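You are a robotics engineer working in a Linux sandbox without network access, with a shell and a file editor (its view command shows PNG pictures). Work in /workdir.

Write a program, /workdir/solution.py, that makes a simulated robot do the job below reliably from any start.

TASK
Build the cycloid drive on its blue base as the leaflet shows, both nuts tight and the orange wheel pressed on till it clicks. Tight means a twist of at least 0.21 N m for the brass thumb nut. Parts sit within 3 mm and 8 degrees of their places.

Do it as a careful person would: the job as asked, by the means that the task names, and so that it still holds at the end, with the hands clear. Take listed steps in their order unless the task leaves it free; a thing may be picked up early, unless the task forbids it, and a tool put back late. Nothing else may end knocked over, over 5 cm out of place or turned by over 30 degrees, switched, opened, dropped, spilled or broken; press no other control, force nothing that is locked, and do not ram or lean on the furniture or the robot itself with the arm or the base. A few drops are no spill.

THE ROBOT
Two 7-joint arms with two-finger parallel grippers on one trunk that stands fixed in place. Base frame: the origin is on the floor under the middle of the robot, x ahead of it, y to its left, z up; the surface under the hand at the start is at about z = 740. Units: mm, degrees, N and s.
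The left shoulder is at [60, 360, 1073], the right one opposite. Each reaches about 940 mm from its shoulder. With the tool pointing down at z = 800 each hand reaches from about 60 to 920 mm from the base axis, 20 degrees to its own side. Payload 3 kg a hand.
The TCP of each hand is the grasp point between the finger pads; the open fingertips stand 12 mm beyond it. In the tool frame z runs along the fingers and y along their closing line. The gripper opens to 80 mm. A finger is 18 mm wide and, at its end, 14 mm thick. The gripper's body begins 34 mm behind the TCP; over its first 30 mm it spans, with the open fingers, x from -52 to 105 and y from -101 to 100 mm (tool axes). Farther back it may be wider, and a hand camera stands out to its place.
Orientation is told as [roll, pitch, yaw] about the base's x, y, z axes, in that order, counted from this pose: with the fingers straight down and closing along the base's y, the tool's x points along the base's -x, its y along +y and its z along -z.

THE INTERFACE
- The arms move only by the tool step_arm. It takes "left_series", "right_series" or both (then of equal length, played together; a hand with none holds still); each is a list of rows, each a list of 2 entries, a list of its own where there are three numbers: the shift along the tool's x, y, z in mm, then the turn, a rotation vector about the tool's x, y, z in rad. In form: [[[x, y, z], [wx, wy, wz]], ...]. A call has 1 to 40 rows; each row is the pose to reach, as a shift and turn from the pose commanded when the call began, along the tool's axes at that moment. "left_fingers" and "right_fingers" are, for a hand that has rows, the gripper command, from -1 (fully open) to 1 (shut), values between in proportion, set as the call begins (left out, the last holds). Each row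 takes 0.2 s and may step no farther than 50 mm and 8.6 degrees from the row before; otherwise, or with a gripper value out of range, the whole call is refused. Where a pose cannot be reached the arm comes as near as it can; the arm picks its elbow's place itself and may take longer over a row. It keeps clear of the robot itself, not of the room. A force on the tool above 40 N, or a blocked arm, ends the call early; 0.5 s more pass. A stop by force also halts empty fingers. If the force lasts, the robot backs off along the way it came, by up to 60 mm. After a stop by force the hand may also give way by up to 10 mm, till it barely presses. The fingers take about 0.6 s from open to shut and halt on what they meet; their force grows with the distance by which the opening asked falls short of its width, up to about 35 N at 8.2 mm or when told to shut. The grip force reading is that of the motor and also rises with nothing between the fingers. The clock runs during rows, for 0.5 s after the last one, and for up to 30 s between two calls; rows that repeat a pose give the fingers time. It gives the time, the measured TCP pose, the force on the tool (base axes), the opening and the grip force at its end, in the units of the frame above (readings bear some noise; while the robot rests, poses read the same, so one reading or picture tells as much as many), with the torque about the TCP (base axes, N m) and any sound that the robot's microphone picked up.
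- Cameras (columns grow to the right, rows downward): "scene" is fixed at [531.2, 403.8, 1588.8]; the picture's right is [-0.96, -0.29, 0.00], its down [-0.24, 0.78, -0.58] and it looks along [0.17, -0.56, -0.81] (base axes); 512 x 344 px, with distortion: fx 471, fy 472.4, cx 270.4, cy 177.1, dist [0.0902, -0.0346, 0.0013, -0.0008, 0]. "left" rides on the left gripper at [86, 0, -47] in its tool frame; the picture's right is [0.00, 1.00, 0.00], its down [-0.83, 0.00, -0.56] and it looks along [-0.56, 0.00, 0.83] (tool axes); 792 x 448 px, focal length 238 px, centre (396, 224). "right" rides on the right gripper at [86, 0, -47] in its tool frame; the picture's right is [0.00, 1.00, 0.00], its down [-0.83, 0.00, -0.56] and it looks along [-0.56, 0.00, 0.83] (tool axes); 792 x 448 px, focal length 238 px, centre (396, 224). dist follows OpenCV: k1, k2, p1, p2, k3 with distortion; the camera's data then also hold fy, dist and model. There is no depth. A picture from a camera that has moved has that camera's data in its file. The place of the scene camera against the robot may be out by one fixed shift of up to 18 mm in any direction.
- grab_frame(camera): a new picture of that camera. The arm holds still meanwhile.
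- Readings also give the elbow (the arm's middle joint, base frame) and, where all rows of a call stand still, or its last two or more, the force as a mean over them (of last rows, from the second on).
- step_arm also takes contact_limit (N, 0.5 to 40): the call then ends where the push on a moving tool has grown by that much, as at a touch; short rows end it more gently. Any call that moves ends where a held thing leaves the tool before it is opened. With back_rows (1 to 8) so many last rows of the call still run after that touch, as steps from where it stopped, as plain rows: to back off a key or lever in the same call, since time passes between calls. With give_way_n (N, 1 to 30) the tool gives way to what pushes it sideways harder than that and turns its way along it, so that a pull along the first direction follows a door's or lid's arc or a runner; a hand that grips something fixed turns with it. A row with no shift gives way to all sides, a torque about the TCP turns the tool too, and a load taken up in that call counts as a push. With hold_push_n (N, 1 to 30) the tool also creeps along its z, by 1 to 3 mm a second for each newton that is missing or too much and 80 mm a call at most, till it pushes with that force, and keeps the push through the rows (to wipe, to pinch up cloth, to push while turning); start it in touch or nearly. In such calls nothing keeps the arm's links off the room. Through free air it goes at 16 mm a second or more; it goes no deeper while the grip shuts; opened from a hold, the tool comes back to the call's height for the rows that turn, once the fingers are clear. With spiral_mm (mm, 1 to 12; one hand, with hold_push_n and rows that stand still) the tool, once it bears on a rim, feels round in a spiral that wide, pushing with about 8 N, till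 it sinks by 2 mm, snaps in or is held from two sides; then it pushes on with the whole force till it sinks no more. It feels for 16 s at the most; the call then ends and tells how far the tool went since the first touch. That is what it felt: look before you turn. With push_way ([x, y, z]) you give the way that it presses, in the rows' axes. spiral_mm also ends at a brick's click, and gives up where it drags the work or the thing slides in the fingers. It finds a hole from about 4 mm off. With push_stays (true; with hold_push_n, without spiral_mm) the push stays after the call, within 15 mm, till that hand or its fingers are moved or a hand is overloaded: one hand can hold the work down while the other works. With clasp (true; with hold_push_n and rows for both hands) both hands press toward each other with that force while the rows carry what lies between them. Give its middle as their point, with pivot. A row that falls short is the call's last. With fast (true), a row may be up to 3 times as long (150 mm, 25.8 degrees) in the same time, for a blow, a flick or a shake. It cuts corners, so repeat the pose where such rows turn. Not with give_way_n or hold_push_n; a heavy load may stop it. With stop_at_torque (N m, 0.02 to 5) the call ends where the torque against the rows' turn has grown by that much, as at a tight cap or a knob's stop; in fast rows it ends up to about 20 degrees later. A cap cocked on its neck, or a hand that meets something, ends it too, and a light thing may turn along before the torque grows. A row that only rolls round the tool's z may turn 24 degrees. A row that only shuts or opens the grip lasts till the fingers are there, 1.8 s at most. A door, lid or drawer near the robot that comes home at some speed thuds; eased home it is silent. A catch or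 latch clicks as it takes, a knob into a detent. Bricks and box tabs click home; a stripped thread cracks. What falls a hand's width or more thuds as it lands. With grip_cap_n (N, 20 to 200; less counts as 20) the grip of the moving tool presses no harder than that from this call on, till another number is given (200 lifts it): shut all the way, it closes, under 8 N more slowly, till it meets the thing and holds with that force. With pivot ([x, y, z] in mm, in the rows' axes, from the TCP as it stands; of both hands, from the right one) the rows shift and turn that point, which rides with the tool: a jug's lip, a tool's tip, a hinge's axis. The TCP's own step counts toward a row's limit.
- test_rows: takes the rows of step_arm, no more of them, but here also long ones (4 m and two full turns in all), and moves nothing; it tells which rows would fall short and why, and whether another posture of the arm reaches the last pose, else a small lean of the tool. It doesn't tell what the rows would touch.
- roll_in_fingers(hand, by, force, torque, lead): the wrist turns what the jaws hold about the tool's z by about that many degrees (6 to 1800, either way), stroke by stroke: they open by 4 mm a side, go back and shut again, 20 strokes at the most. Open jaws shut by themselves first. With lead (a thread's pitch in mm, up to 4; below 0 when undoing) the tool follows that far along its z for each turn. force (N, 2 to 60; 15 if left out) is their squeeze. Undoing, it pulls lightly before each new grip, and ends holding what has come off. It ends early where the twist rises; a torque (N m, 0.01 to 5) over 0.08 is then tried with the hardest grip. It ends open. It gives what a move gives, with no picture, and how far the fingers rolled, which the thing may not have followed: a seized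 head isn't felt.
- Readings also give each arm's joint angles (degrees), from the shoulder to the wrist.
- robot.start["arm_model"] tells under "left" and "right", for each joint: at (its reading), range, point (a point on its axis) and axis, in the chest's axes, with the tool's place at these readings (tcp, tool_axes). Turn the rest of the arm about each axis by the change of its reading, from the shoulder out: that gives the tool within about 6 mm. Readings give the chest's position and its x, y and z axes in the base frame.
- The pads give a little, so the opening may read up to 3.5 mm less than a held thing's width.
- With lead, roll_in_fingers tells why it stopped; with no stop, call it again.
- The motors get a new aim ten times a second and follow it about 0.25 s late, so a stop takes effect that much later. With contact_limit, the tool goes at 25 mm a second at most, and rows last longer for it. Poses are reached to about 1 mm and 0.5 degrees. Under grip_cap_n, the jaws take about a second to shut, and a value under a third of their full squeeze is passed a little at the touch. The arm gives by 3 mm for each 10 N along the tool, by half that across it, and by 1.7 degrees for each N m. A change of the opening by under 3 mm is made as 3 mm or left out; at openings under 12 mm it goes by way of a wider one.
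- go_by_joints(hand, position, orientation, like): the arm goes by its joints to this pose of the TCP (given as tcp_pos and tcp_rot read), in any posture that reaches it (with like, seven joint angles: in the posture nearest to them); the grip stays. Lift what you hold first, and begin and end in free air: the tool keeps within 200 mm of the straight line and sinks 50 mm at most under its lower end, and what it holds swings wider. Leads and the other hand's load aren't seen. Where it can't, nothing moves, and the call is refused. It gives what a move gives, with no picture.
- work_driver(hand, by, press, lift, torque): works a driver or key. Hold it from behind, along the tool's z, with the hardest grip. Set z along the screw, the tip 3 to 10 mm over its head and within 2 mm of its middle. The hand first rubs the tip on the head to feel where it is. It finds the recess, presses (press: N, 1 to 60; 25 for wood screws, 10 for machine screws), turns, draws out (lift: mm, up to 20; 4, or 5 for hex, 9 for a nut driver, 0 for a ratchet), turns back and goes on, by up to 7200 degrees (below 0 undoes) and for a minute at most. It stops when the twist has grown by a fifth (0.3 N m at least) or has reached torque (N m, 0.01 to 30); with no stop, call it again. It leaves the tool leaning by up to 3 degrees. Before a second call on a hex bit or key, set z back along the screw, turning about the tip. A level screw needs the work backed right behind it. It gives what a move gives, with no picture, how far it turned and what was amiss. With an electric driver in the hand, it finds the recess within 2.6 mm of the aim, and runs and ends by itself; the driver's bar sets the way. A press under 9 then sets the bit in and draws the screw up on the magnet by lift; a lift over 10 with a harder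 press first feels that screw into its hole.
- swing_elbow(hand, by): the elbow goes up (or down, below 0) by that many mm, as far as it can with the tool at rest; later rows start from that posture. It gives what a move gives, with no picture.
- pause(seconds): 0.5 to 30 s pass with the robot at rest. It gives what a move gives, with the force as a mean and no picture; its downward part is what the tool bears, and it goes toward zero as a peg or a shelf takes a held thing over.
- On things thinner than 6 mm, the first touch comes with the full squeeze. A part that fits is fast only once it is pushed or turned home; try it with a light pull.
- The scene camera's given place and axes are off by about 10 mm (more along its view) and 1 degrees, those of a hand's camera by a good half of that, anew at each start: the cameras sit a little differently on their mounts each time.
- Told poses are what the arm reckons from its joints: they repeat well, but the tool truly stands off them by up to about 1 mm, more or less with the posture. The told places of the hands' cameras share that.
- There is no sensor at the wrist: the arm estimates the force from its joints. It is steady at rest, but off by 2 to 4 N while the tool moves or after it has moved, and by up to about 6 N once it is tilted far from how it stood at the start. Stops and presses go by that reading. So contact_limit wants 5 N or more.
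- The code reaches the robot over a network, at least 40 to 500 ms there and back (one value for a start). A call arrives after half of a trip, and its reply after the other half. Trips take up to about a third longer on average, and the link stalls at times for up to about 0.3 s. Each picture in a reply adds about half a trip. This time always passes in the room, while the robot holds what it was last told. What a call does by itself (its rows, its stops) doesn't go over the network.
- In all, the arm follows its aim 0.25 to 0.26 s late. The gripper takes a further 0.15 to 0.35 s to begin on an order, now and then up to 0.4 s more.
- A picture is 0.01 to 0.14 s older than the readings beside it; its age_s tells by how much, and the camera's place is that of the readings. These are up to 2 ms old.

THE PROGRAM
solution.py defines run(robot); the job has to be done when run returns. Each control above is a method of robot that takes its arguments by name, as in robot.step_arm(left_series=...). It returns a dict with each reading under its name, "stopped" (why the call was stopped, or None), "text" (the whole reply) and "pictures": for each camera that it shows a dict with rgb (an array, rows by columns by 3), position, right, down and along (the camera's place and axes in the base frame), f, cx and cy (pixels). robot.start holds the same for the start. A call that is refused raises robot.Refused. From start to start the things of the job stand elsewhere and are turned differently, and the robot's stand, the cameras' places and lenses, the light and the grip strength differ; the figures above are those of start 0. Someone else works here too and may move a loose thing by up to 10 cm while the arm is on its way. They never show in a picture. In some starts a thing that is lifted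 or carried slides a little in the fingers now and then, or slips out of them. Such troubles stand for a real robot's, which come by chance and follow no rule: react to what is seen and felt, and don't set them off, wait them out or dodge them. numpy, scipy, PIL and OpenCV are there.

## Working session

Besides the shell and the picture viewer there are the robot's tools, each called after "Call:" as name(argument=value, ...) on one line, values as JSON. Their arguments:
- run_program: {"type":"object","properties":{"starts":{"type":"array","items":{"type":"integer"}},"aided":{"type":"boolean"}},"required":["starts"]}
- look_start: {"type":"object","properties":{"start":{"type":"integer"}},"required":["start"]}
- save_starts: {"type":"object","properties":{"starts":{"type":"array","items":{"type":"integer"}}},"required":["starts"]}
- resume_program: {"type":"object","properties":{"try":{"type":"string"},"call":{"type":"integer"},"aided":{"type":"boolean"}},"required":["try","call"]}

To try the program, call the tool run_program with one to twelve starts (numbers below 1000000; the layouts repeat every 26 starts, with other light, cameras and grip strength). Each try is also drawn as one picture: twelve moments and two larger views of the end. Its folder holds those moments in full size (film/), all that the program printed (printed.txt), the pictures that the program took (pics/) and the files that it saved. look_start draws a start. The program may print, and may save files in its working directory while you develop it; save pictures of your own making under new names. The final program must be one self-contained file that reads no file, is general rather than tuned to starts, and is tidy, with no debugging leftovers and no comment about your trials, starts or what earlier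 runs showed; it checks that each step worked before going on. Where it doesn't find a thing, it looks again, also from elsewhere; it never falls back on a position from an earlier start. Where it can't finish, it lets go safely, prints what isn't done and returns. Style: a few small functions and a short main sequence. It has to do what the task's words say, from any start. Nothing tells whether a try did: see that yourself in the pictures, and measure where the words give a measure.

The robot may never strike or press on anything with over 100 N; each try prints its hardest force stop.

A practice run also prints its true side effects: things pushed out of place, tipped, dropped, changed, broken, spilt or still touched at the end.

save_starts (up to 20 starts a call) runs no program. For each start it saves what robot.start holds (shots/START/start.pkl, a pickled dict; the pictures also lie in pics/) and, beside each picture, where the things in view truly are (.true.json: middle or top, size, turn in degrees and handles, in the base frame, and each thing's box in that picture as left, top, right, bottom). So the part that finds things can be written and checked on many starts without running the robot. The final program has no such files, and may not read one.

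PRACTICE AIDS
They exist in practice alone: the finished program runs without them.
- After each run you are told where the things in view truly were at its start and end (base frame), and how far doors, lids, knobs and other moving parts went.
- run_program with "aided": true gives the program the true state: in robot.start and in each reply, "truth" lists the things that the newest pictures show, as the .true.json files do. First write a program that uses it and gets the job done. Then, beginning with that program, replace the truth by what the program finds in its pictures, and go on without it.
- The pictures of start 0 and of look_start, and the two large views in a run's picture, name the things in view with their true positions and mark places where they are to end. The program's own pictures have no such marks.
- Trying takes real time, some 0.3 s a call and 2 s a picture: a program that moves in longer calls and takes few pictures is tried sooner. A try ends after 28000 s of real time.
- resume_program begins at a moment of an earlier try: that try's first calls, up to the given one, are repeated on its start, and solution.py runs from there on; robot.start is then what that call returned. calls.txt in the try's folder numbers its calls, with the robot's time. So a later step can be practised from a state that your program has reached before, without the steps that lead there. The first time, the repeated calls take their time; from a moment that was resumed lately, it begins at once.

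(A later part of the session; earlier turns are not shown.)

View /workdir/pics/scenes0.png

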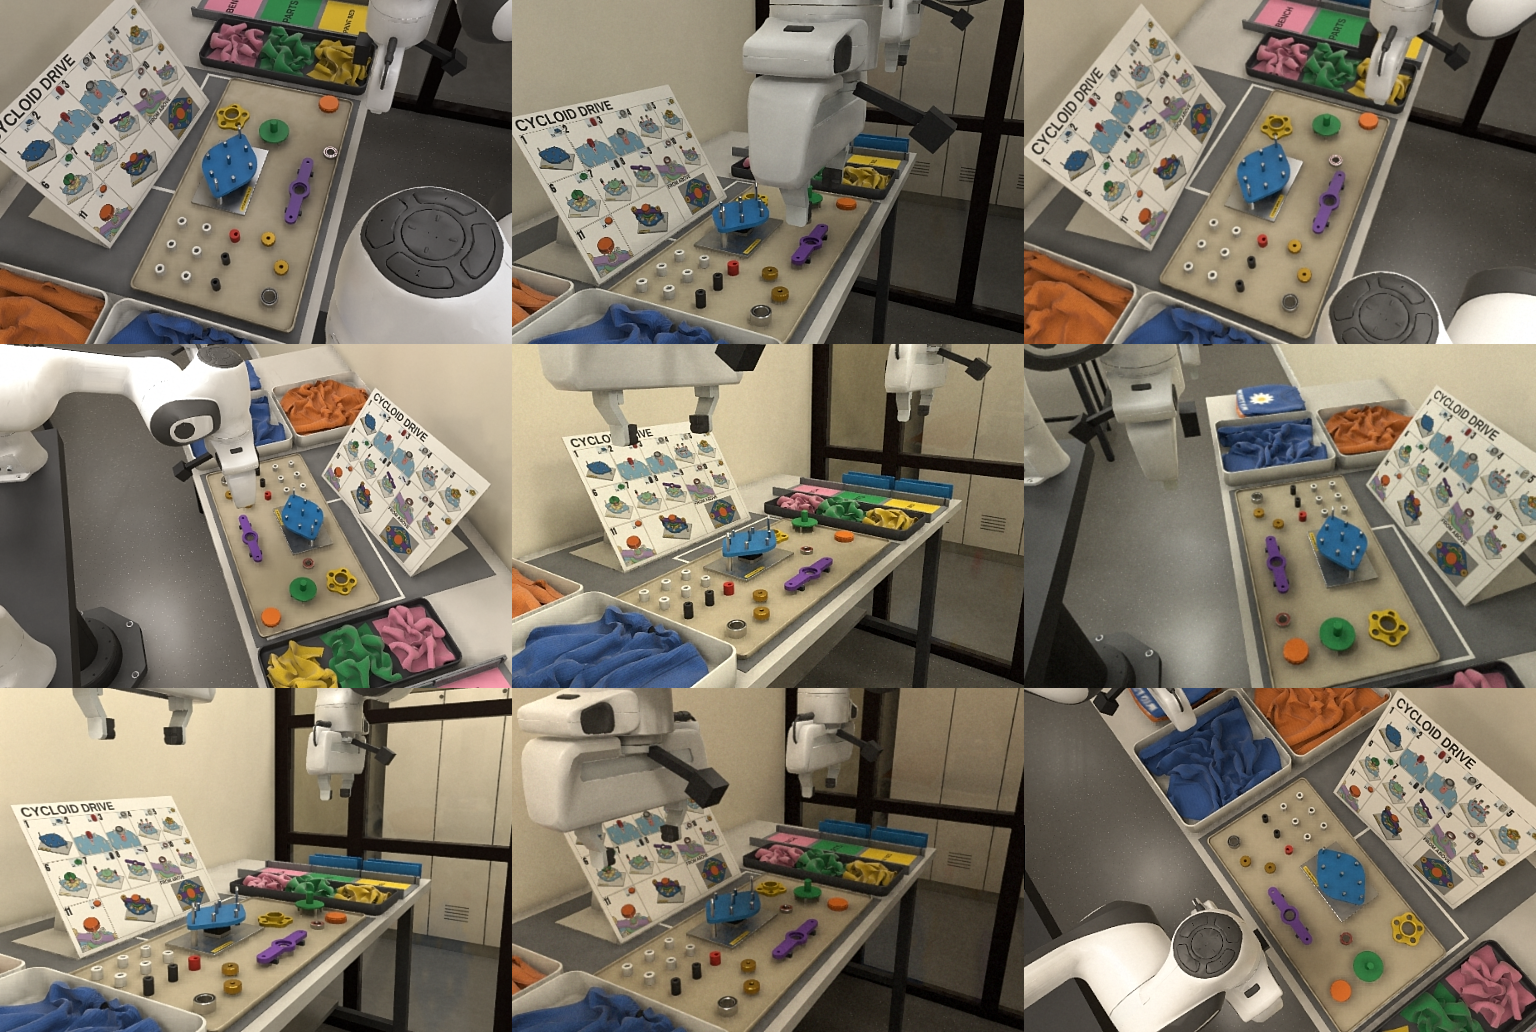

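View /workdir/pics/scenes1.png

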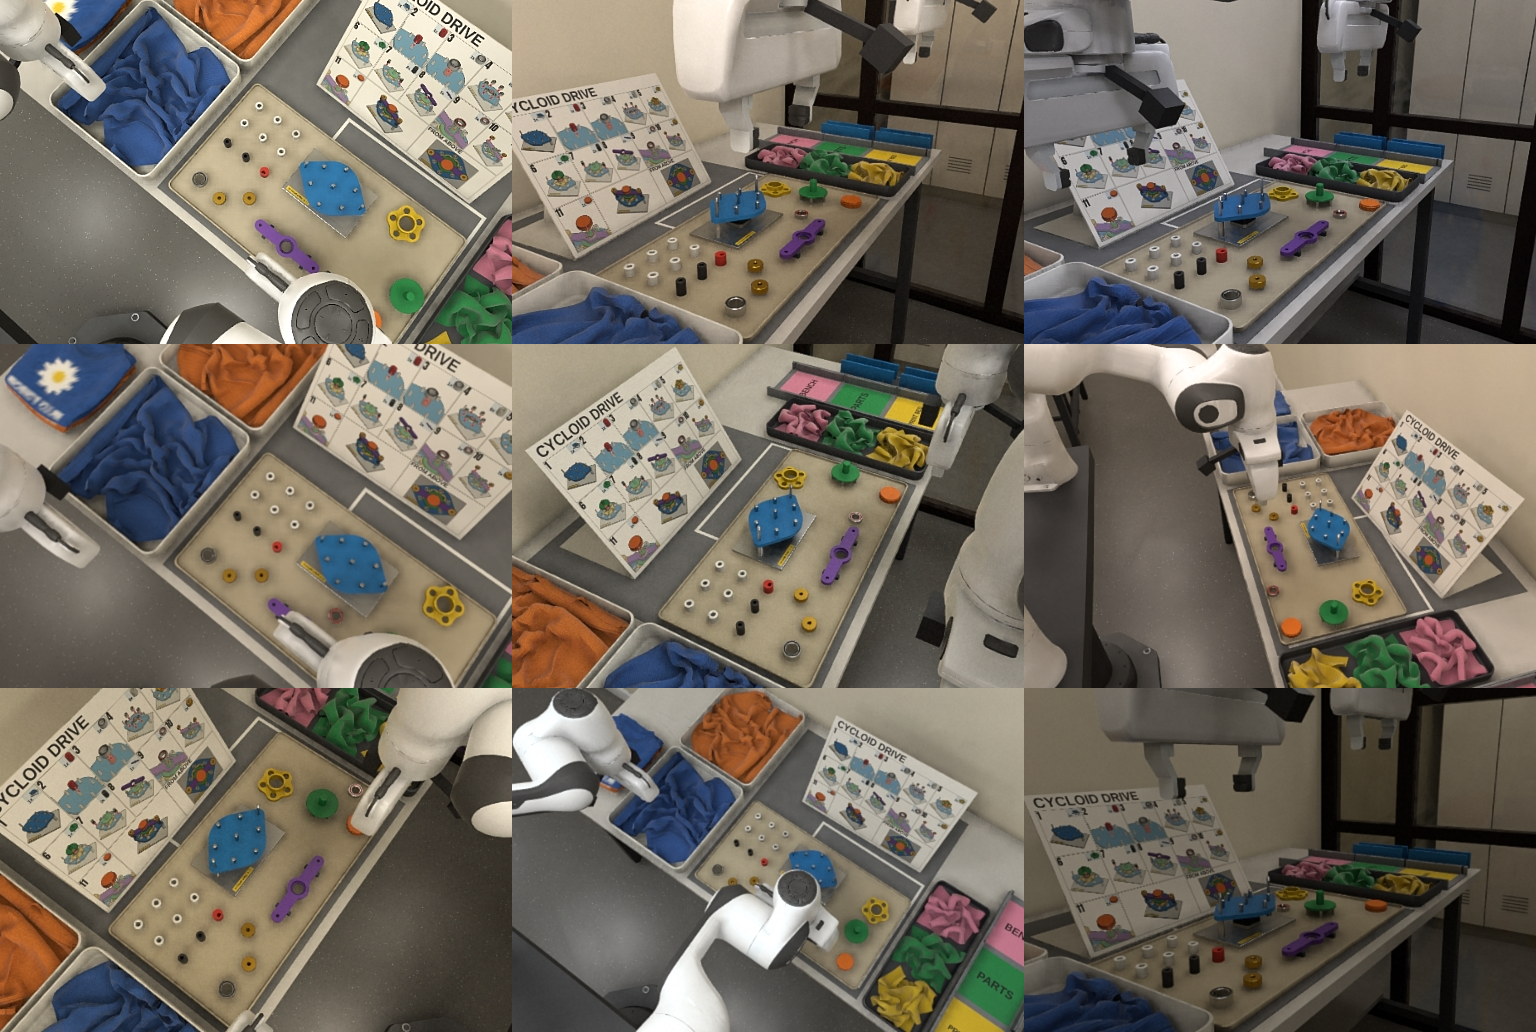

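```bash
mkdir -p /workdir/dev; cd /workdir; cat > dev/tri.py <<'E'
import pickle, numpy as np
from PIL import Image
s=pickle.load(open('shots/0/start.pkl','rb'))
for c in ['right','left']:
    Image.fromarray(s['pictures'][c]['rgb']).resize((1584,896),Image.LANCZOS).save(f'pics/s0_{c}.png')
E
python3 dev/tri.py
```

```text
(no output)
```

View /workdir/pics/s0_right.png

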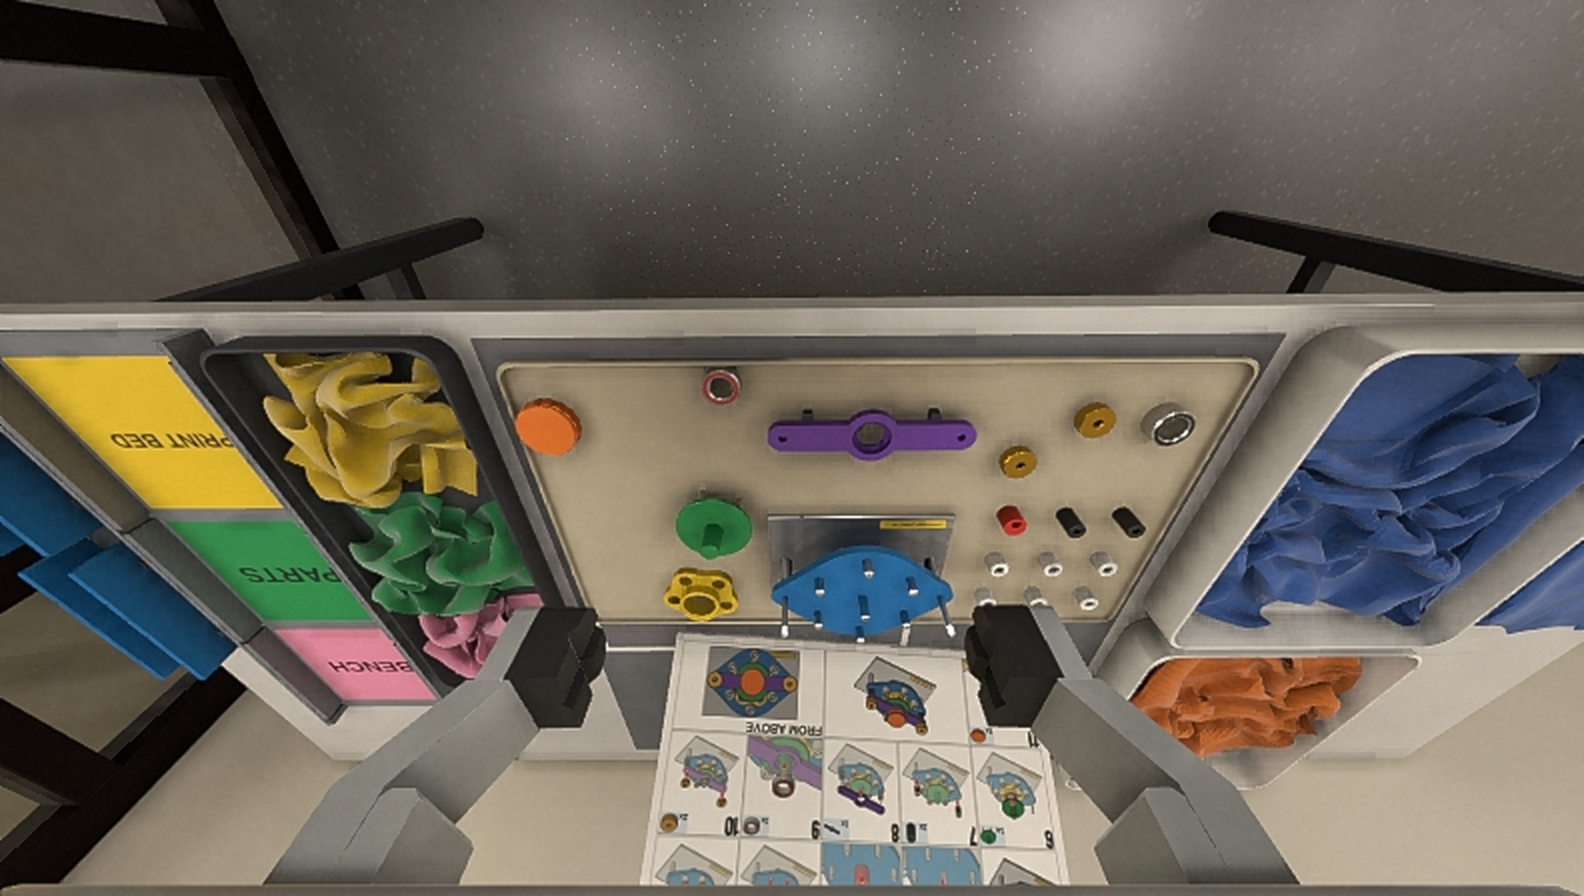

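```bash
cd /workdir; cat > dev/lib0.py <<'E'
import numpy as np, pickle
from scipy.spatial.transform import Rotation as Rot
R0=np.diag([-1.,1,-1])
def rot(r=0,p=0,y=0): return Rot.from_euler('xyz',[r,p,y],degrees=True).as_matrix()@R0
class Arm:
    def __init__(s,robot,side):
        s.r=robot; s.side=side; s.last=robot.start; s.n=0
    @property
    def pos(s): return np.array(s.last[s.side+'_tcp_pos'],float)
    @property
    def R(s): return rot(*s.last[s.side+'_tcp_rot'])
    def go(s,pos=None,R=None,step=45,fingers=None,hold=0,**kw):
        p0,Rc=s.pos,s.R
        pos=p0 if pos is None else np.array(pos,float); R=Rc if R is None else R
        d=Rc.T@(pos-p0); w=Rot.from_matrix(Rc.T@R).as_rotvec()
        n=int(max(1,np.ceil(np.linalg.norm(d)/step),np.ceil(np.degrees(np.linalg.norm(w))/8)))
        rows=[[list(d*k/n),list(w*k/n)] for k in range(1,n+1)]
        rows+=rows[-1:]*hold
        a={s.side+'_series':rows}
        if fingers is not None: a[s.side+'_fingers']=fingers
        s.last=s.r.step_arm(**a,**kw)
        print(s.side,'go',np.round(pos,1),'->',s.pos,s.last[s.side+'_tcp_rot'],'F',s.last[s.side+'_ft_force'],'open',s.last[s.side+'_opening'],s.last[s.side+'_finger_force'],s.last['stopped'],list(s.last.get('pictures',{})))
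        return s.last
    def snap(s,name,cam=None):
        o=s.r.grab_frame(camera=cam or s.side)
        pic=o['pictures'][cam or s.side]
        pickle.dump(dict(pic=pic,tcp=s.pos,R=s.R,truth=o.get('truth')),open(name+'.pkl','wb'))
        return pic
E
cat dev/lib0.py > solution.py; cat >> solution.py <<'E'
def run(robot):
    a=Arm(robot,'right')
    o=a.go([780,-150,1030],rot(0,-26,0))
    print(o['text']); print(o.keys())
    a.snap('leaf0')
    a.go([860,-150,1010],rot(0,-26,0)); a.snap('leaf1')
    a.go([780,-125,900],rot(0,0,0)); a.snap('base0')
    a.go([780,-125,900],rot(0,25,0)); a.snap('base1')
    print(robot.start['truth'])
E
```

```text
(no output)
```

Call:
run_program(starts=[0], aided=true)

```text
start 0: the program ran to its end; ended at 8 s after 8 calls; force stops 0; side effects: none; picture: runs/003_start0/film.png
truly, at the start (base frame, mm): ring roller middle [845.0, 115.0, 755.0], turned -90.0 degrees; ring roller middle [845.0, 63.0, 755.0], turned -90.0 degrees; ring roller middle [845.0, 11.0, 755.0], turned -90.0 degrees; ring roller middle [793.0, 115.0, 755.0], turned -90.0 degrees; ring roller middle [793.0, 63.0, 755.0], turned -90.0 degrees; ring roller middle [793.0, 11.0, 755.0], turned -90.0 degrees; bridge spacer middle [735.0, 115.0, 759.0], turned -90.0 degrees; bridge spacer middle [735.0, 63.0, 759.0], turned -90.0 degrees; eccentric cam middle [735.0, 11.0, 755.0], turned -90.0 degrees; cam bearing middle [635.0, 110.0, 754.0], turned 180.0 degrees; lobed disc middle [841.0, -285.0, 755.0], turned -63.0 degrees; output hub middle [734.0, -258.0, 771.0], turned 2.0 degrees; bearing bridge middle [640.0, -125.0, 760.0], turned -90.0 degrees; top bearing middle [600.0, -241.0, 751.0], turned 93.0 degrees;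 brass thumb nut middle [630.0, 50.0, 753.0], turned 180.0 degrees; brass thumb nut middle [670.0, 0.0, 753.0], turned 180.0 degrees
truly, at the end (base frame, mm): ring roller middle [845.0, 115.0, 755.0], turned -90.0 degrees; ring roller middle [845.0, 63.0, 755.0], turned -90.0 degrees; ring roller middle [845.0, 11.0, 755.0], turned -90.0 degrees; ring roller middle [793.0, 115.0, 755.0], turned -90.0 degrees; ring roller middle [793.0, 63.0, 755.0], turned -90.0 degrees; ring roller middle [793.0, 11.0, 755.0], turned -90.0 degrees; bridge spacer middle [735.0, 115.0, 759.0], turned -90.0 degrees; bridge spacer middle [735.0, 63.0, 759.0], turned -90.0 degrees; eccentric cam middle [735.0, 11.0, 755.0], turned -90.0 degrees; cam bearing middle [635.0, 110.0, 754.0], turned 180.0 degrees; lobed disc middle [841.0, -285.0, 755.0], turned -63.0 degrees; output hub middle [734.0, -258.0, 771.0], turned 2.0 degrees; bearing bridge middle [640.0, -125.0, 760.0], turned -90.0 degrees; top bearing middle [600.0, -241.0, 751.0], turned 93.0 degrees; brass thumb nut middle [630.0, 50.0, 753.0], turned 180.0 degrees; brass thumb nut middle [670.0, 0.0, 753.0], turned 180.0 degrees
 None []
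right go [ 780. -125.  900.] -> [ 779.9 -124.7  899.4] [0.2, -0.2, 0.1] F [0.2, 0.5, -0.5] open 80.0 0.2 None []
right go [ 780. -125.  900.] -> [ 779.2 -124.9  899.6] [0.0, 13.7, 0.0] F [0.3, -0.1, -1.7] open 80.0 0.0 None []
[{'name': 'ring roller', 'centre': [845.0, 115.0, 755.0], 'size': [18.0, 17.0, 18.0], 'yaw': -90.0, 'tilt': 0, 'foot_top_z': [746.0, 764.0]}, {'name': 'ring roller', 'centre': [845.0, 63.0, 755.0], 'size': [18.0, 17.0, 18.0], 'yaw': -90.0, 'tilt': 0, 'foot_top_z': [746.0, 764.0]}, {'name': 'ring roller', 'centre': [845.0, 11.0, 755.0], 'size': [18.0, 17.0, 18.0], 'yaw': -90.0, 'tilt': 0, 'foot_top_z': [746.0, 764.0]}, {'name': 'ring roller', 'centre': [793.0, 115.0, 755.0], 'size': [18.0, 17.0, 18.0], 'yaw': -90.0, 'tilt': 0, 'foot_top_z': [746.0, 764.0]}, {'name': 'ring roller', 'centre': [793.0, 63.0, 755.0], 'size': [18.0, 17.0, 18.0], 'yaw': -90.0, 'tilt': 0, 'foot_top_z': [746.0, 764.0]}, {'name': 'ring roller', 'centre': [793.0, 11.0, 755.0], 'size': [18.0, 17.0, 18.0], 'yaw': -90.0, 'tilt': 0, 'foot_top_z': [746.0, 764.0]}, {'name': 'bridge spacer', 'centre': [735.0, 115.0, 759.0], 'size': [16.0, 15.0, 26.0], 'yaw': -90.0, 'tilt': 0, 'foot_top_z': [746.0, 771.0]}, {'name': 'bridge spacer', 'centre': [735.0, 63.0, 759.0], 'size': [16.0, 15.0, 26.0], 'yaw': -90.0, 'tilt': 0, 'foot_top_z': [746.0, 771.0]}, {'name': 'eccentric cam', 'centre': [735.0, 11.0, 755.0], 'size': [20.0, 20.0, 19.0], 'yaw': -90.0, 'tilt': 0, 'foot_top_z': [746.0, 765.0]}, {'name': 'cam bearing', 'centre': [635.0, 110.0, 754.0], 'size': [32.0, 31.0, 16.0], 'yaw': 180.0, 'tilt': 0, 'foot_top_z': [746.0, 762.0]}, {'name': 'lobed disc', 'centre': [841.0, -285.0, 755.0], 'size': [78.0, 75.0, 18.0], 'yaw': -63.0, 'tilt': 0, 'foot_top_z': [746.0, 764.0]}, {'name': 'output hub',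 'centre': [734.0, -258.0, 771.0], 'size': [68.0, 66.0, 50.0], 'yaw': 2.0, 'tilt': 0, 'foot_top_z': [746.0, 796.0]}, {'name': 'bearing bridge', 'centre': [640.0, -125.0, 760.0], 'size': [163.0, 43.0, 8.0], 'yaw': -90.0, 'tilt': 0, 'foot_top_z': [756.0, 764.0]}, {'name': 'top bearing', 'centre': [600.0, -241.0, 751.0], 'size': [30.0, 29.0, 10.0], 'yaw': 93.0, 'tilt': 0, 'foot_top_z': [746.0, 756.0]}, {'name': 'brass thumb nut', 'centre': [630.0, 50.0, 753.0], 'size': [28.0, 27.0, 15.0], 'yaw': 180.0, 'tilt': 0, 'foot_top_z': [746.0, 761.0]}, {'name': 'brass thumb nut', 'centre': [670.0, 0.0, 753.0], 'size': [28.0, 27.0, 15.0], 'yaw': 180.0, 'tilt': 0, 'foot_top_z': [746.0, 761.0]}]
```

```bash
cd /workdir; ls -R runs/003_start0; head -c 2500 runs/003_start0/printed.txt; cat runs/003_start0/calls.txt | cut -c1-300
```

```text
runs/003_start0:
base0.pkl
base1.pkl
calls.txt
film
film.png
leaf0.pkl
leaf1.pkl
pics
printed.txt
solution.py

runs/003_start0/film:
00_0s.png
01_0s.png
02_0s.png
03_6s.png
04_6s.png
05_6s.png
06_6s.png
07_6s.png
08_6s.png
09_8s.png
10_8s.png
11_8s.png

runs/003_start0/pics:
000_left.json
000_left.png
000_right.json
000_right.png
000_scene.json
000_scene.png
002_right.json
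002_right.png
004_right.json
004_right.png
007_right.json
007_right.png
009_right.json
009_right.png
right go [ 780. -150. 1030.] -> [ 779.7 -150.  1029.9] [0.1, -25.7, 0.1] F [-0.8, 0.8, 0.5] open 80.0 0.0 None []
time_s: 1.8
left_tcp_pos: [484.8, 262.9, 1063.0]
left_tcp_rot: [0.0, 0.0, 0.0]
left_ft_force: [1.7, -0.5, 0.8]
left_wrist_torque: [0.02, 0.12, 0.08]
left_opening: 80.0
left_finger_force: 0.0
left_joint angles: [5.1, -18.8, 7.3, 139.9, 2.8, 58.8, 10.6]
left_elbow: [35.1, 352.1, 1399.0]
right_tcp_pos: [779.7, -150.0, 1029.9]
right_tcp_rot: [0.1, -25.7, 0.1]
right_ft_force: [-0.8, 0.8, 0.5]
right_wrist_torque: [-0.14, 0.01, 0.03]
right_opening: 80.0
right_finger_force: 0.0
right_joint angles: [15.5, 26.8, 1.7, 95.5, -14.3, 33.7, 27.0]
right_elbow: [267.9, -300.0, 1318.0]
right joints allow a turn about the tool's z of: [130.0, -260.0]
chest position: [-0.4, -0.0, 1073.0]
chest axes: [[1.0, 0.0, 0.0002], [0.0, 1.0, 0.0], [-0.0002, 0.0, 1.0]]
dict_keys(['stopped', 'text', 'time_s', 'left_tcp_pos', 'left_tcp_rot', 'left_ft_force', 'left_wrist_torque', 'left_opening', 'left_finger_force', 'left_joint angles', 'left_elbow', 'right_tcp_pos', 'right_tcp_rot', 'right_ft_force', 'right_wrist_torque', 'right_opening', 'right_finger_force', 'right_joint angles', 'right_elbow', "right joints allow a turn about the tool's z of", 'chest position', 'chest axes', 'truth', 'pictures'])
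right go [ 860. -150. 1010.] -> [ 861.  -150.  1011.1] [-0.3, -26.2, -0.2] F [-0.6, -0.4, -0.2] open 80.0 0.1 None []
right go [ 780. -125.  900.] -> [ 779.9 -124.7  899.4] [0.2, -0.2, 0.1] F [0.2, 0.5, -0.5] open 80.0 0.2 None []
right go [ 780. -125.  900.] -> [ 779.2 -124.9  899.6] [0.0, 13.7, 0.0] F [0.3, -0.1, -1.7] open 80.0 0.0 None []
[{'name': 'ring roller', 'centre': [845.0, 115.0, 755.0], 'size': [18.0, 17.0, 18.0], 'yaw': -90.0, 'tilt': 0, 'foot_top_z': [746.0, 764.0]}, {'name': 'ring roller', 'centre': [845.0, 63.0, 755.0], 'size': [18.0, 17.0, 18.0], 'yaw': -90.0, 'tilt': 0, 'foot_top_z': [746.0, 764.0]}, {'name': 'ring roller', 'centre': [845.0, 11.0, 755.0], 'size': [18.0, 17.0, 18.0], 'yaw': -90.0, 'tilt': 0, 'foot_top_z': [746.0, 764.0]}, {'name': 'ring roller', 'centre': [793.0, 115.0, 755.0], 'size': [18.0, 17.0, 18.0], 'yaw': -90.0, 'tilt': 0, 'foot_top_z': [746.0, 764.0]}, {'name': 'ring roller', 'centre': [793.0, 63.0, 755.0], 'size': [18.0, 17.0, 18.0], 'yaw': -90.0, 'tilt': 0, 'foot_top_z': [746.0, 764.0]}, {'name': 'ring roller', 'centre': [793.0, 11.0, 755.0], 'size': [18.0, 17.0, 18.0], 'yaw': -90.0, 'tilt': 0, 'foot_top_z': [746.0, 764.0]}, {'name': 'bri1 1.8 s step_arm
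2 1.9 s grab_frame
3 3.8 s step_arm
4 3.9 s grab_frame
5 6.1 s step_arm
6 6.2 s grab_frame
7 7.7 s step_arm
8 7.8 s grab_frame
```

```bash
cd /workdir; cat > dev/show.py <<'E'
import sys, numpy as np
from PIL import Image
# show.py out scale crop(x0,y0,x1,y1|-) cols files...   (hand pictures are turned by 180 degrees after the crop)
out,sc,crop,cols=sys.argv[1],float(sys.argv[2]),sys.argv[3],int(sys.argv[4])
ims=[]
for f in sys.argv[5:]:
    im=Image.open(f).convert('RGB')
    if crop!='-': im=im.crop(tuple(map(int,crop.split(','))))
    if 'right' in f or 'left' in f: im=im.rotate(180)
    ims.append(np.array(im.resize((int(im.width*sc),int(im.height*sc)),Image.LANCZOS)))
while len(ims)%cols: ims.append(np.zeros_like(ims[0]))
Image.fromarray(np.vstack([np.hstack(ims[i:i+cols]) for i in range(0,len(ims),cols)])).save(out)
E
python3 dev/show.py pics/a.png 3 196,100,596,448 1 runs/003_start0/pics/004_right.png;python3 dev/show.py pics/b.png 2 - 1 runs/003_start0/pics/007_right.png
```

```text
(no output)
```

View /workdir/pics/a.png

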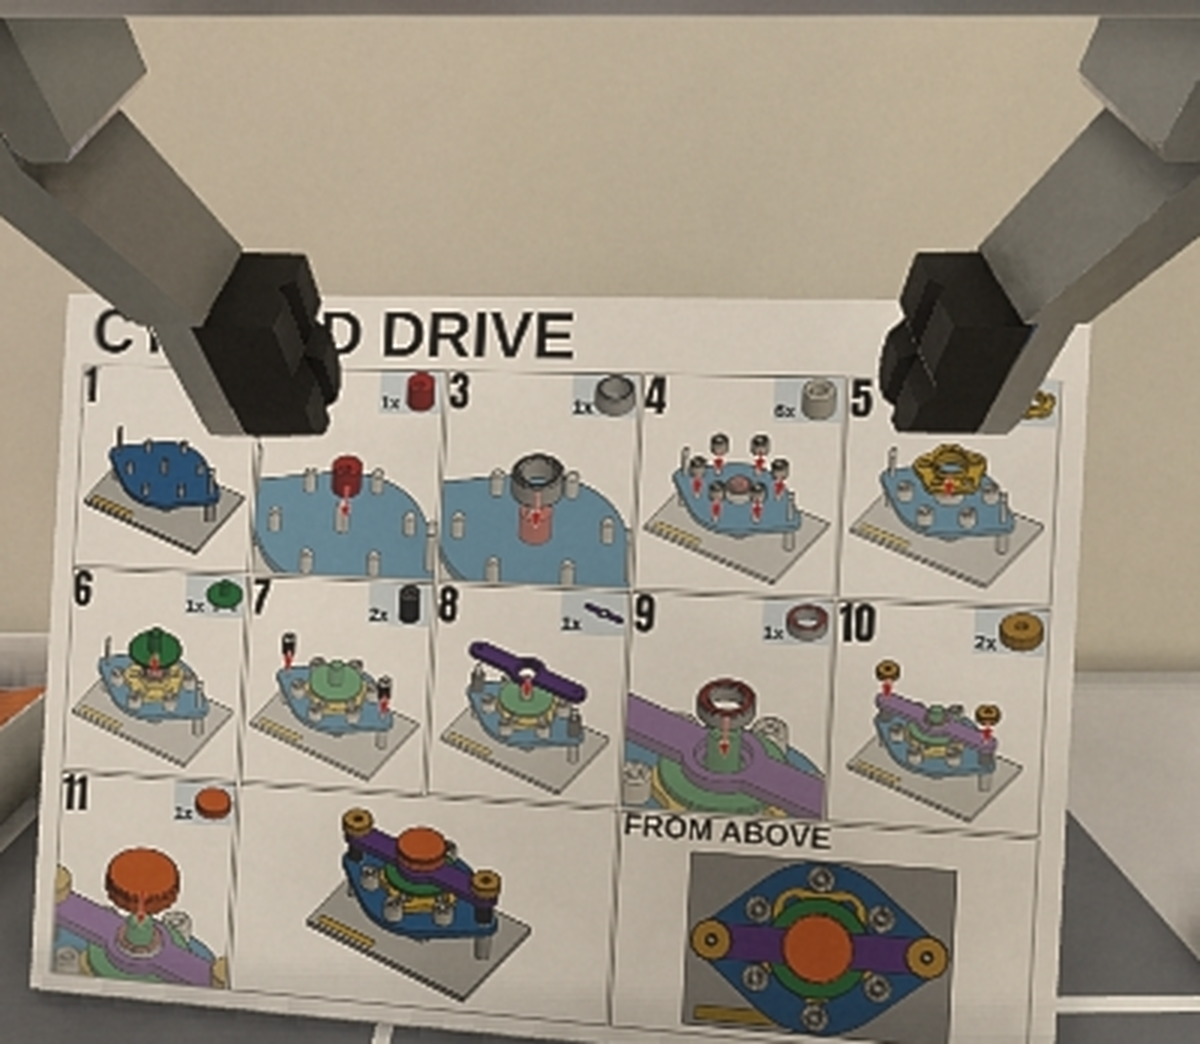

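View /workdir/pics/b.png

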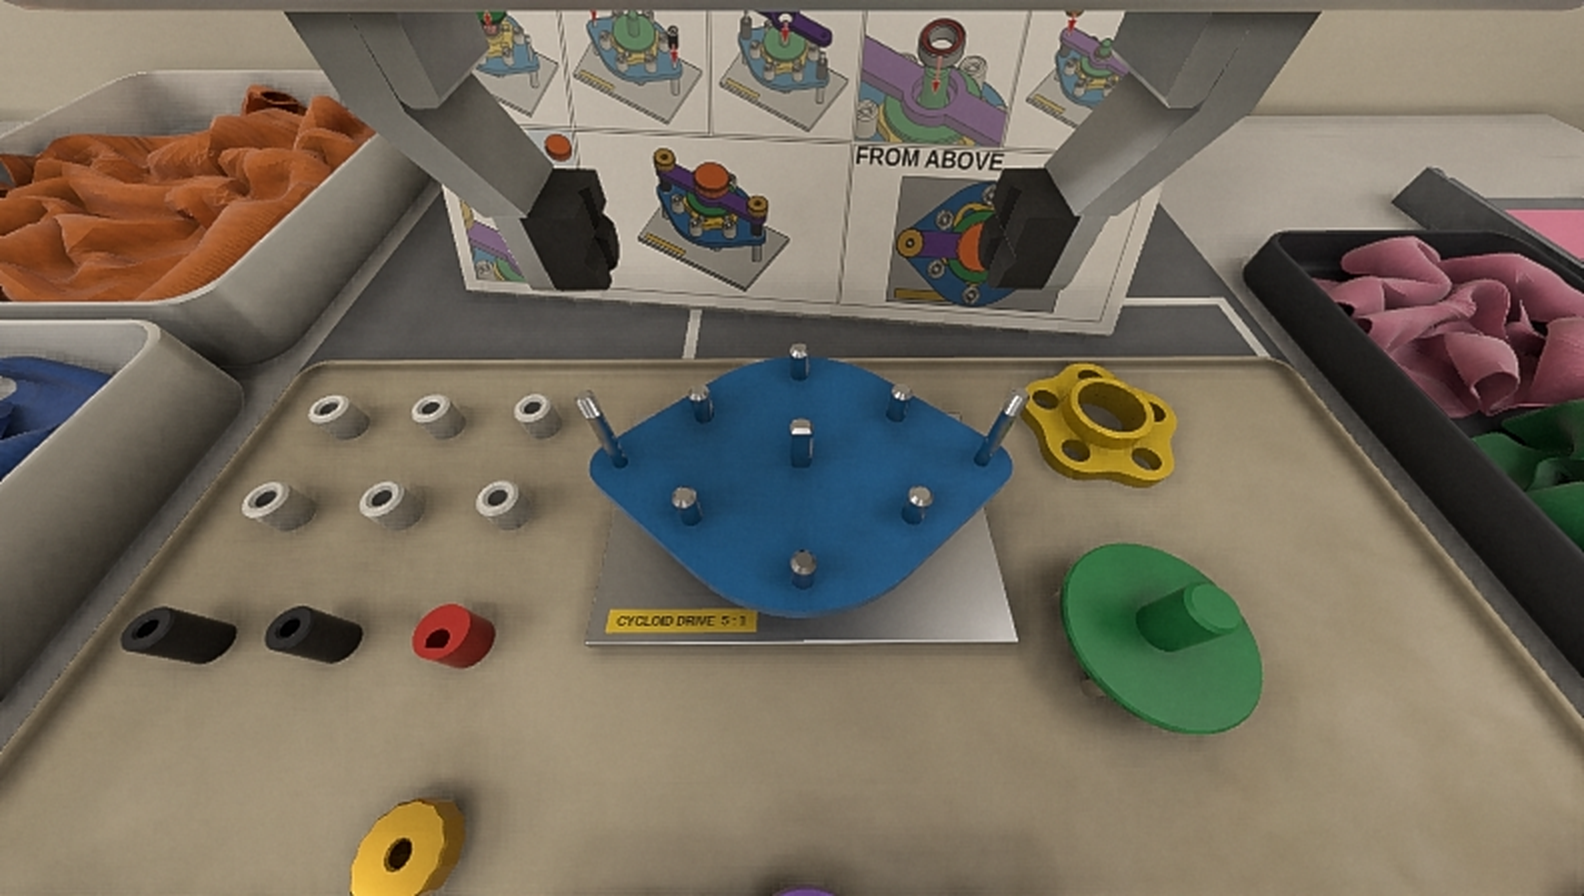

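```bash
cd /workdir; python3 dev/show.py pics/a.png 4 266,0,526,280 1 runs/003_start0/pics/009_right.png; cat runs/003_start0/pics/009_right.json; cat runs/003_start0/pics/007_right.json;  python3 dev/show.py pics/b.png 2 - 1 runs/003_start0/pics/009_right.png
```

```text
{"position": [706.4, -125.2, 966.3], "right": [-0.0001, 1.0, -0.0001], "down": [0.9368, 0.0001, 0.3498], "along": [0.3498, -0.0001, -0.9368], "f": 237.9, "cx": 396.0, "cy": 224.0, "age_s": 0.096}{"position": [693.1, -125.2, 946.5], "right": [-0.0023, 1.0, 0.0024], "down": [0.8249, 0.0006, 0.5653], "along": [0.5653, 0.0034, -0.8249], "f": 237.9, "cx": 396.0, "cy": 224.0, "age_s": 0.091}
```

View /workdir/pics/b.png

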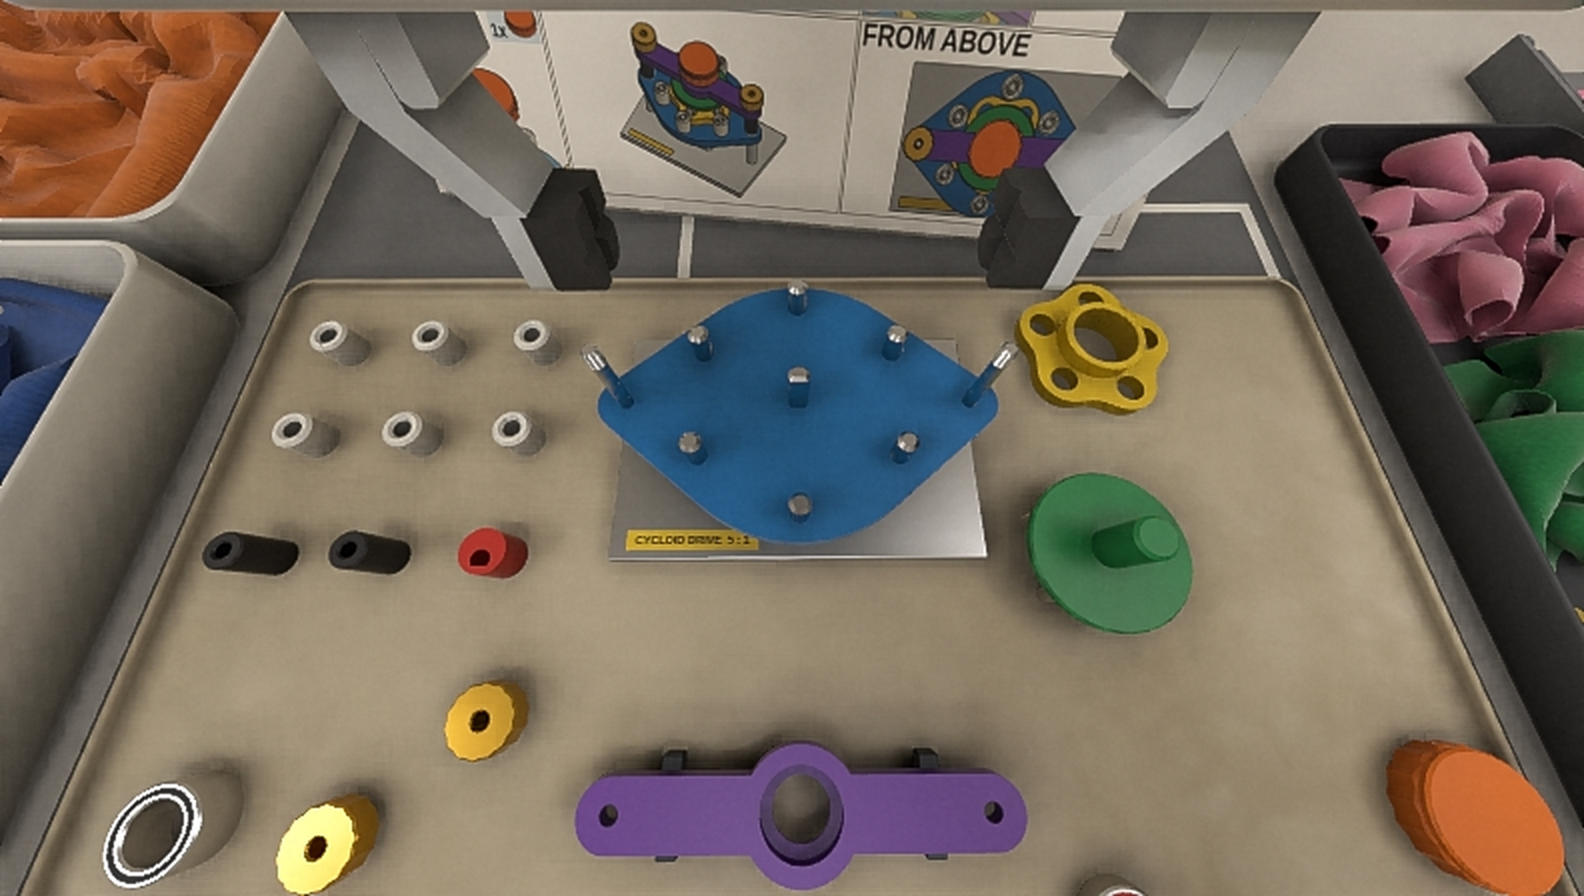

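View /workdir/runs/003_start0/film.png

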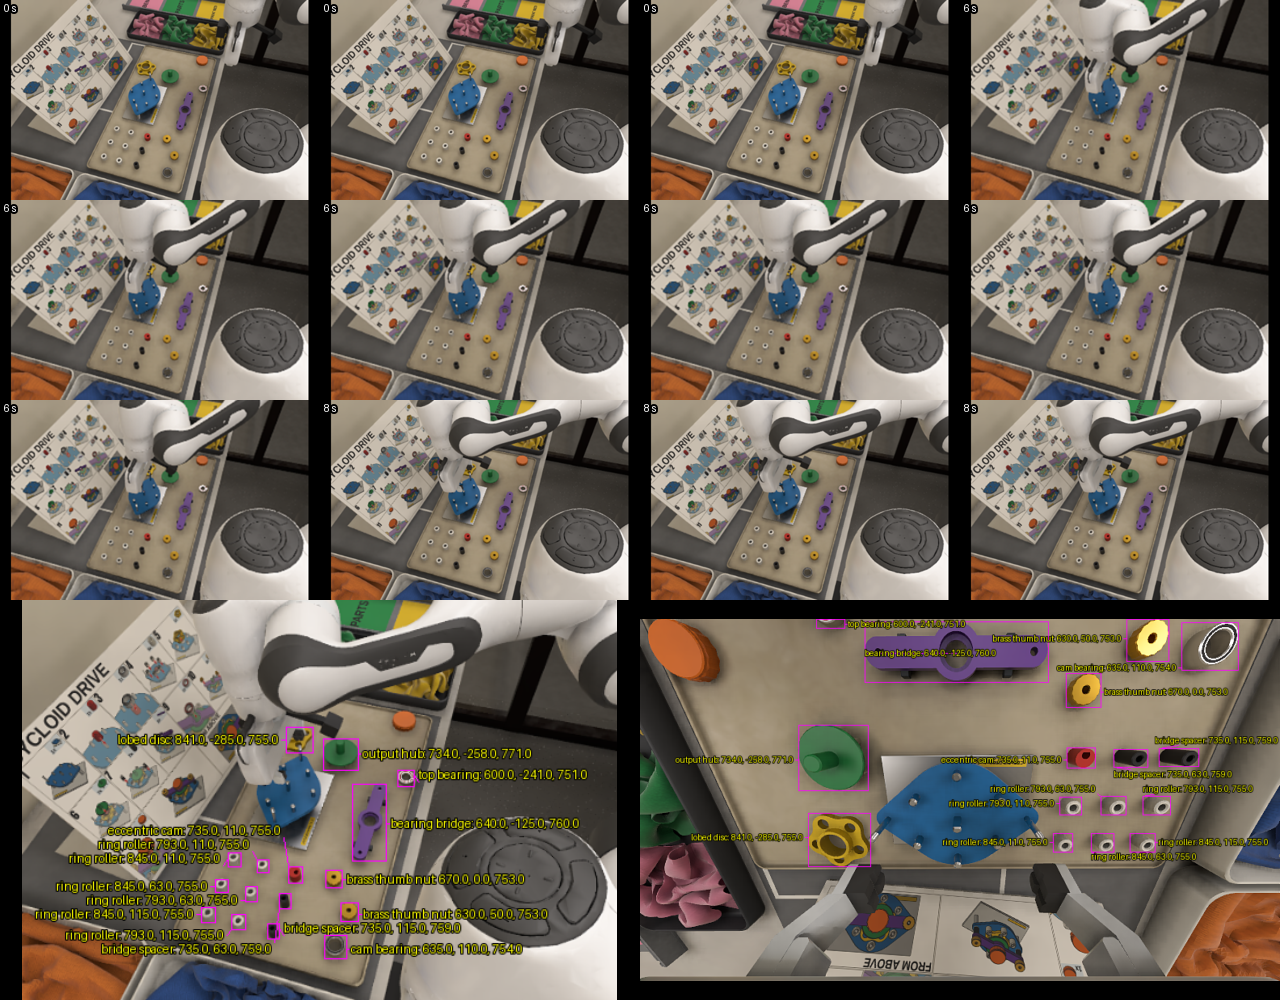

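```bash
cd /workdir; cat > dev/geo.py <<'E'
import numpy as np, json, pickle
from scipy.spatial.transform import Rotation as Rot
from scipy.optimize import least_squares
R0=np.diag([-1.,1,-1])
def rot(r=0,p=0,y=0): return Rot.from_euler('xyz',[r,p,y],degrees=True).as_matrix()@R0
def ray(c,u,v): 
    d=np.array(c['along'])+np.array(c['right'])*(u-c['cx'])/c['f']+np.array(c['down'])*(v-c['cy'])/c['f']; return np.array(c['position']),d/np.linalg.norm(d)
def tri(rays):
    A=sum(np.eye(3)-np.outer(d,d) for o,d in rays); b=sum((np.eye(3)-np.outer(d,d))@o for o,d in rays)
    p=np.linalg.solve(A,b); return p,[np.linalg.norm(np.cross(p-o,d)) for o,d in rays]
def fk(m,q):
    T=np.eye(4)
    for p,a,q0,qq in zip(m['point'],m['axis'],m['at'],q):
        R=Rot.from_rotvec(np.array(a)*np.radians(qq-q0)).as_matrix(); M=np.eye(4); M[:3,:3]=R; M[:3,3]=np.array(p)-R@p; T=T@M
    return T[:3,:3]@m['tcp']+T[:3,3]+[0,0,1073], T[:3,:3]@np.array(m['tool_axes']).T
def ik(m,p,R,q0=None):
    lo,hi=np.array(m['range']).T
    def f(q):
        a,B=fk(m,q); return np.r_[a-p,300*Rot.from_matrix(B.T@R).as_rotvec(),0.002*(q-m['at'])]
    r=least_squares(f,np.clip(m['at'] if q0 is None else q0,lo+1,hi-1),bounds=(lo,hi)); return r.x,np.linalg.norm(r.fun[:6])
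E
cat > dev/t1.py <<'E'
import sys; sys.path.insert(0,'dev')
from geo import *
c0,c7,c9=[json.load(open(f'runs/003_start0/pics/{n}_right.json')) for n in ['000','007','009']]
def r(c,x,y): return ray(c,792-x/2,448-y/2)
for n,a,b,c in [('postL',(951,630),(586,398),(590,352)),('postR',(785,632),(1018,396),(1010,349)),('shaft',(864,612),(801,426),(798,375)),('far',(861,636),(799,352),(797,290)),('near',(868,567),(803,558),(799,502)),('plate near',(868,546),(803,617),(799,541)),('postLfoot',(943,596),(620,462),(626,402))]:
    print(n,tri([ray(c0,a[0]/2,a[1]/2),r(c7,*b),r(c9,*c)]))
s=pickle.load(open('shots/0/start.pkl','rb'))
m=s['arm_model']['right']
for th in [0,10,20,30,40]:
  out=[]
  for z in [757,800,850,900]:
    for d in range(780,960,4):
        q,e=ik(m,np.array([60+d,-360,z]),rot(0,-th,0))
        if e>0.5: break
    out.append((z,d-4,round(q[3])))
  print(th,out)
E
python3 dev/t1.py
```

```text
postL (array([795.91211031, -54.94558807, 824.12416003]), [np.float64(1.0065986678622407), np.float64(1.2866945313474545), np.float64(0.9772529610136106)])
postR (array([ 791.48643368, -196.14030598,  830.64075928]), [np.float64(1.6229399099549364), np.float64(0.8849770044486741), np.float64(0.9106631474920766)])
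shaft (array([ 796.31413435, -127.06438496,  806.92018927]), [np.float64(1.6409921363833018), np.float64(1.9639268670063623), np.float64(0.855472421892671)])
far (array([ 838.09891035, -126.44765536,  803.05568173]), [np.float64(2.4936888328547826), np.float64(2.101853485843597), np.float64(0.8765048019180459)])
near (array([ 749.69832141, -127.06335147,  796.74192001]), [np.float64(2.1883649895226718), np.float64(2.3209097800007292), np.float64(1.2208577768490352)])
plate near (array([ 735.82778913, -127.02433091,  785.36986419]), [np.float64(2.2378999971335967), np.float64(1.307320375522769), np.float64(1.0179699825143824)])
postLfoot (array([792.64003618, -55.81634108, 790.71538013]), [np.float64(3.132713638310592), np.float64(1.827759348215647), np.float64(1.4952428516601455)])
0 [(757, 796, 27), (800, 804, 27), (850, 804, 27), (900, 804, 27)]
10 [(757, 828, 27), (800, 836, 27), (850, 840, 27), (900, 840, 27)]
20 [(757, 856, 27), (800, 864, 27), (850, 868, 27), (900, 872, 27)]
30 [(757, 876, 27), (800, 884, 27), (850, 892, 27), (900, 896, 27)]
40 [(757, 884, 27), (800, 896, 27), (850, 908, 27), (900, 916, 27)]
```

```bash
cd /workdir; cat > dev/lib0.py <<'E'
import numpy as np, pickle
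from scipy.spatial.transform import Rotation as Rot
R0=np.diag([-1.,1,-1])
def rot(r=0,p=0,y=0): return Rot.from_euler('xyz',[r,p,y],degrees=True).as_matrix()@R0
def att(az=0,tilt=0,spin=0): return Rot.from_euler('ZYZ',[az,-tilt,spin],degrees=True).as_matrix()@R0
class Arm:
    def __init__(s,robot,side):
        s.r=robot; s.side=side; s.last=robot.start; s.n=0
    @property
    def pos(s): return np.array(s.last[s.side+'_tcp_pos'],float)
    @property
    def R(s): return rot(*s.last[s.side+'_tcp_rot'])
    def go(s,pos=None,R=None,step=45,fingers=None,hold=0,**kw):
        p0,Rc=s.pos,s.R
        pos=p0 if pos is None else np.array(pos,float); R=Rc if R is None else R
        d=Rc.T@(pos-p0); w=Rot.from_matrix(Rc.T@R).as_rotvec()
        n=int(max(1,np.ceil(np.linalg.norm(d)/step),np.ceil(np.degrees(np.linalg.norm(w))/8)))
        rows=[[list(d*k/n),list(w*k/n)] for k in range(1,n+1)]
        rows+=rows[-1:]*hold
        a={s.side+'_series':rows}
        if fingers is not None: a[s.side+'_fingers']=fingers
        s.last=s.r.step_arm(**a,**kw)
        e=np.degrees(Rot.from_matrix(s.R@R.T).as_rotvec())
        print(s.side,'go',np.round(pos,1),'err',np.round(s.pos-pos,1),np.round(e,1),'F',s.last[s.side+'_ft_force'],'open',s.last[s.side+'_opening'],s.last[s.side+'_finger_force'],s.last['stopped'],s.last[s.side+'_joint angles'])
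        return s.last
    def snap(s,name,cam=None):
        o=s.r.grab_frame(camera=cam or s.side)
        pic=o['pictures'][cam or s.side]
        pickle.dump(dict(pic=pic,tcp=s.pos,R=s.R,truth=o.get('truth'),read={k:v for k,v in o.items() if k not in('pictures','truth')}),open(name+'.pkl','wb'))
        return pic
    def view(s,target,dist,R,name):
        along=R@np.array([-0.5622,0,0.827]); cam=np.array(target)-dist*along
        s.go(cam-R@np.array([86,0,-47.]),R); return s.snap(name)
E
cat dev/lib0.py > solution.py; cat >> solution.py <<'E'
def run(robot):
    a=Arm(robot,'right'); l=Arm(robot,'left')
    # leaflet
    for i,(y,x,z) in enumerate([(-60,905,960),(-140,905,960),(-220,895,960),(-220,860,890),(-140,870,890),(-60,875,900)]):
        a.go([x,y,z],att(5,26,0)); a.snap(f'leaf{i}')
    a.go([700,-125,950],att(0,0,0))
    a.go([790,-125,860],att(0,0,0)); a.snap('base_a0')
    a.go([700,-125,950],att(0,0,0))
    a.go([700,-125,950],att(0,0,90))
    a.go([790,-125,870],att(0,0,90)); a.snap('base_a90')
    a.go([790,-125,870],att(0,0,180)); a.snap('base_a180')
    a.go([740,-125,870],att(0,34,180)); a.snap('base_top')
    a.go([740,-125,850],att(0,34,180)); a.snap('base_top2')
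    a.go([740,-125,900],att(0,34,180))
    for n,p,d in [('cam',(735,11,765),125),('roller',(793,11,764),125),('nut',(670,0,761),120),('cbear',(635,110,762),125),('bridge',(640,-125,764),125),('tbear',(600,-241,756),125),('hub',(734,-258,796),125),('disc',(841,-285,764),160),('wheel',(635,-375,760),125)]:
        a.view(p,220,att(0,34,180),n+'_far')
        a.view(p,d,att(0,34,180),n+'_top')
        a.go(a.pos+[0,0,90])
    a.go([600,-200,950],att(0,0,180))
    a.go([600,-200,950],att(0,0,90))
    a.go([560,-100,950],att(0,0,0))
    l.go([560,60,1000],att(-90,40,0)); l.snap('grip_side')
    a.go([560,-100,950],att(0,0,90)); l.snap('grip_front')
    a.go(fingers=0.5,hold=4); l.snap('grip_front20'); a.snap('own20')
    a.go(fingers=1,hold=4); l.snap('grip_front0'); a.snap('own0')
E
```

```text
(no output)
```

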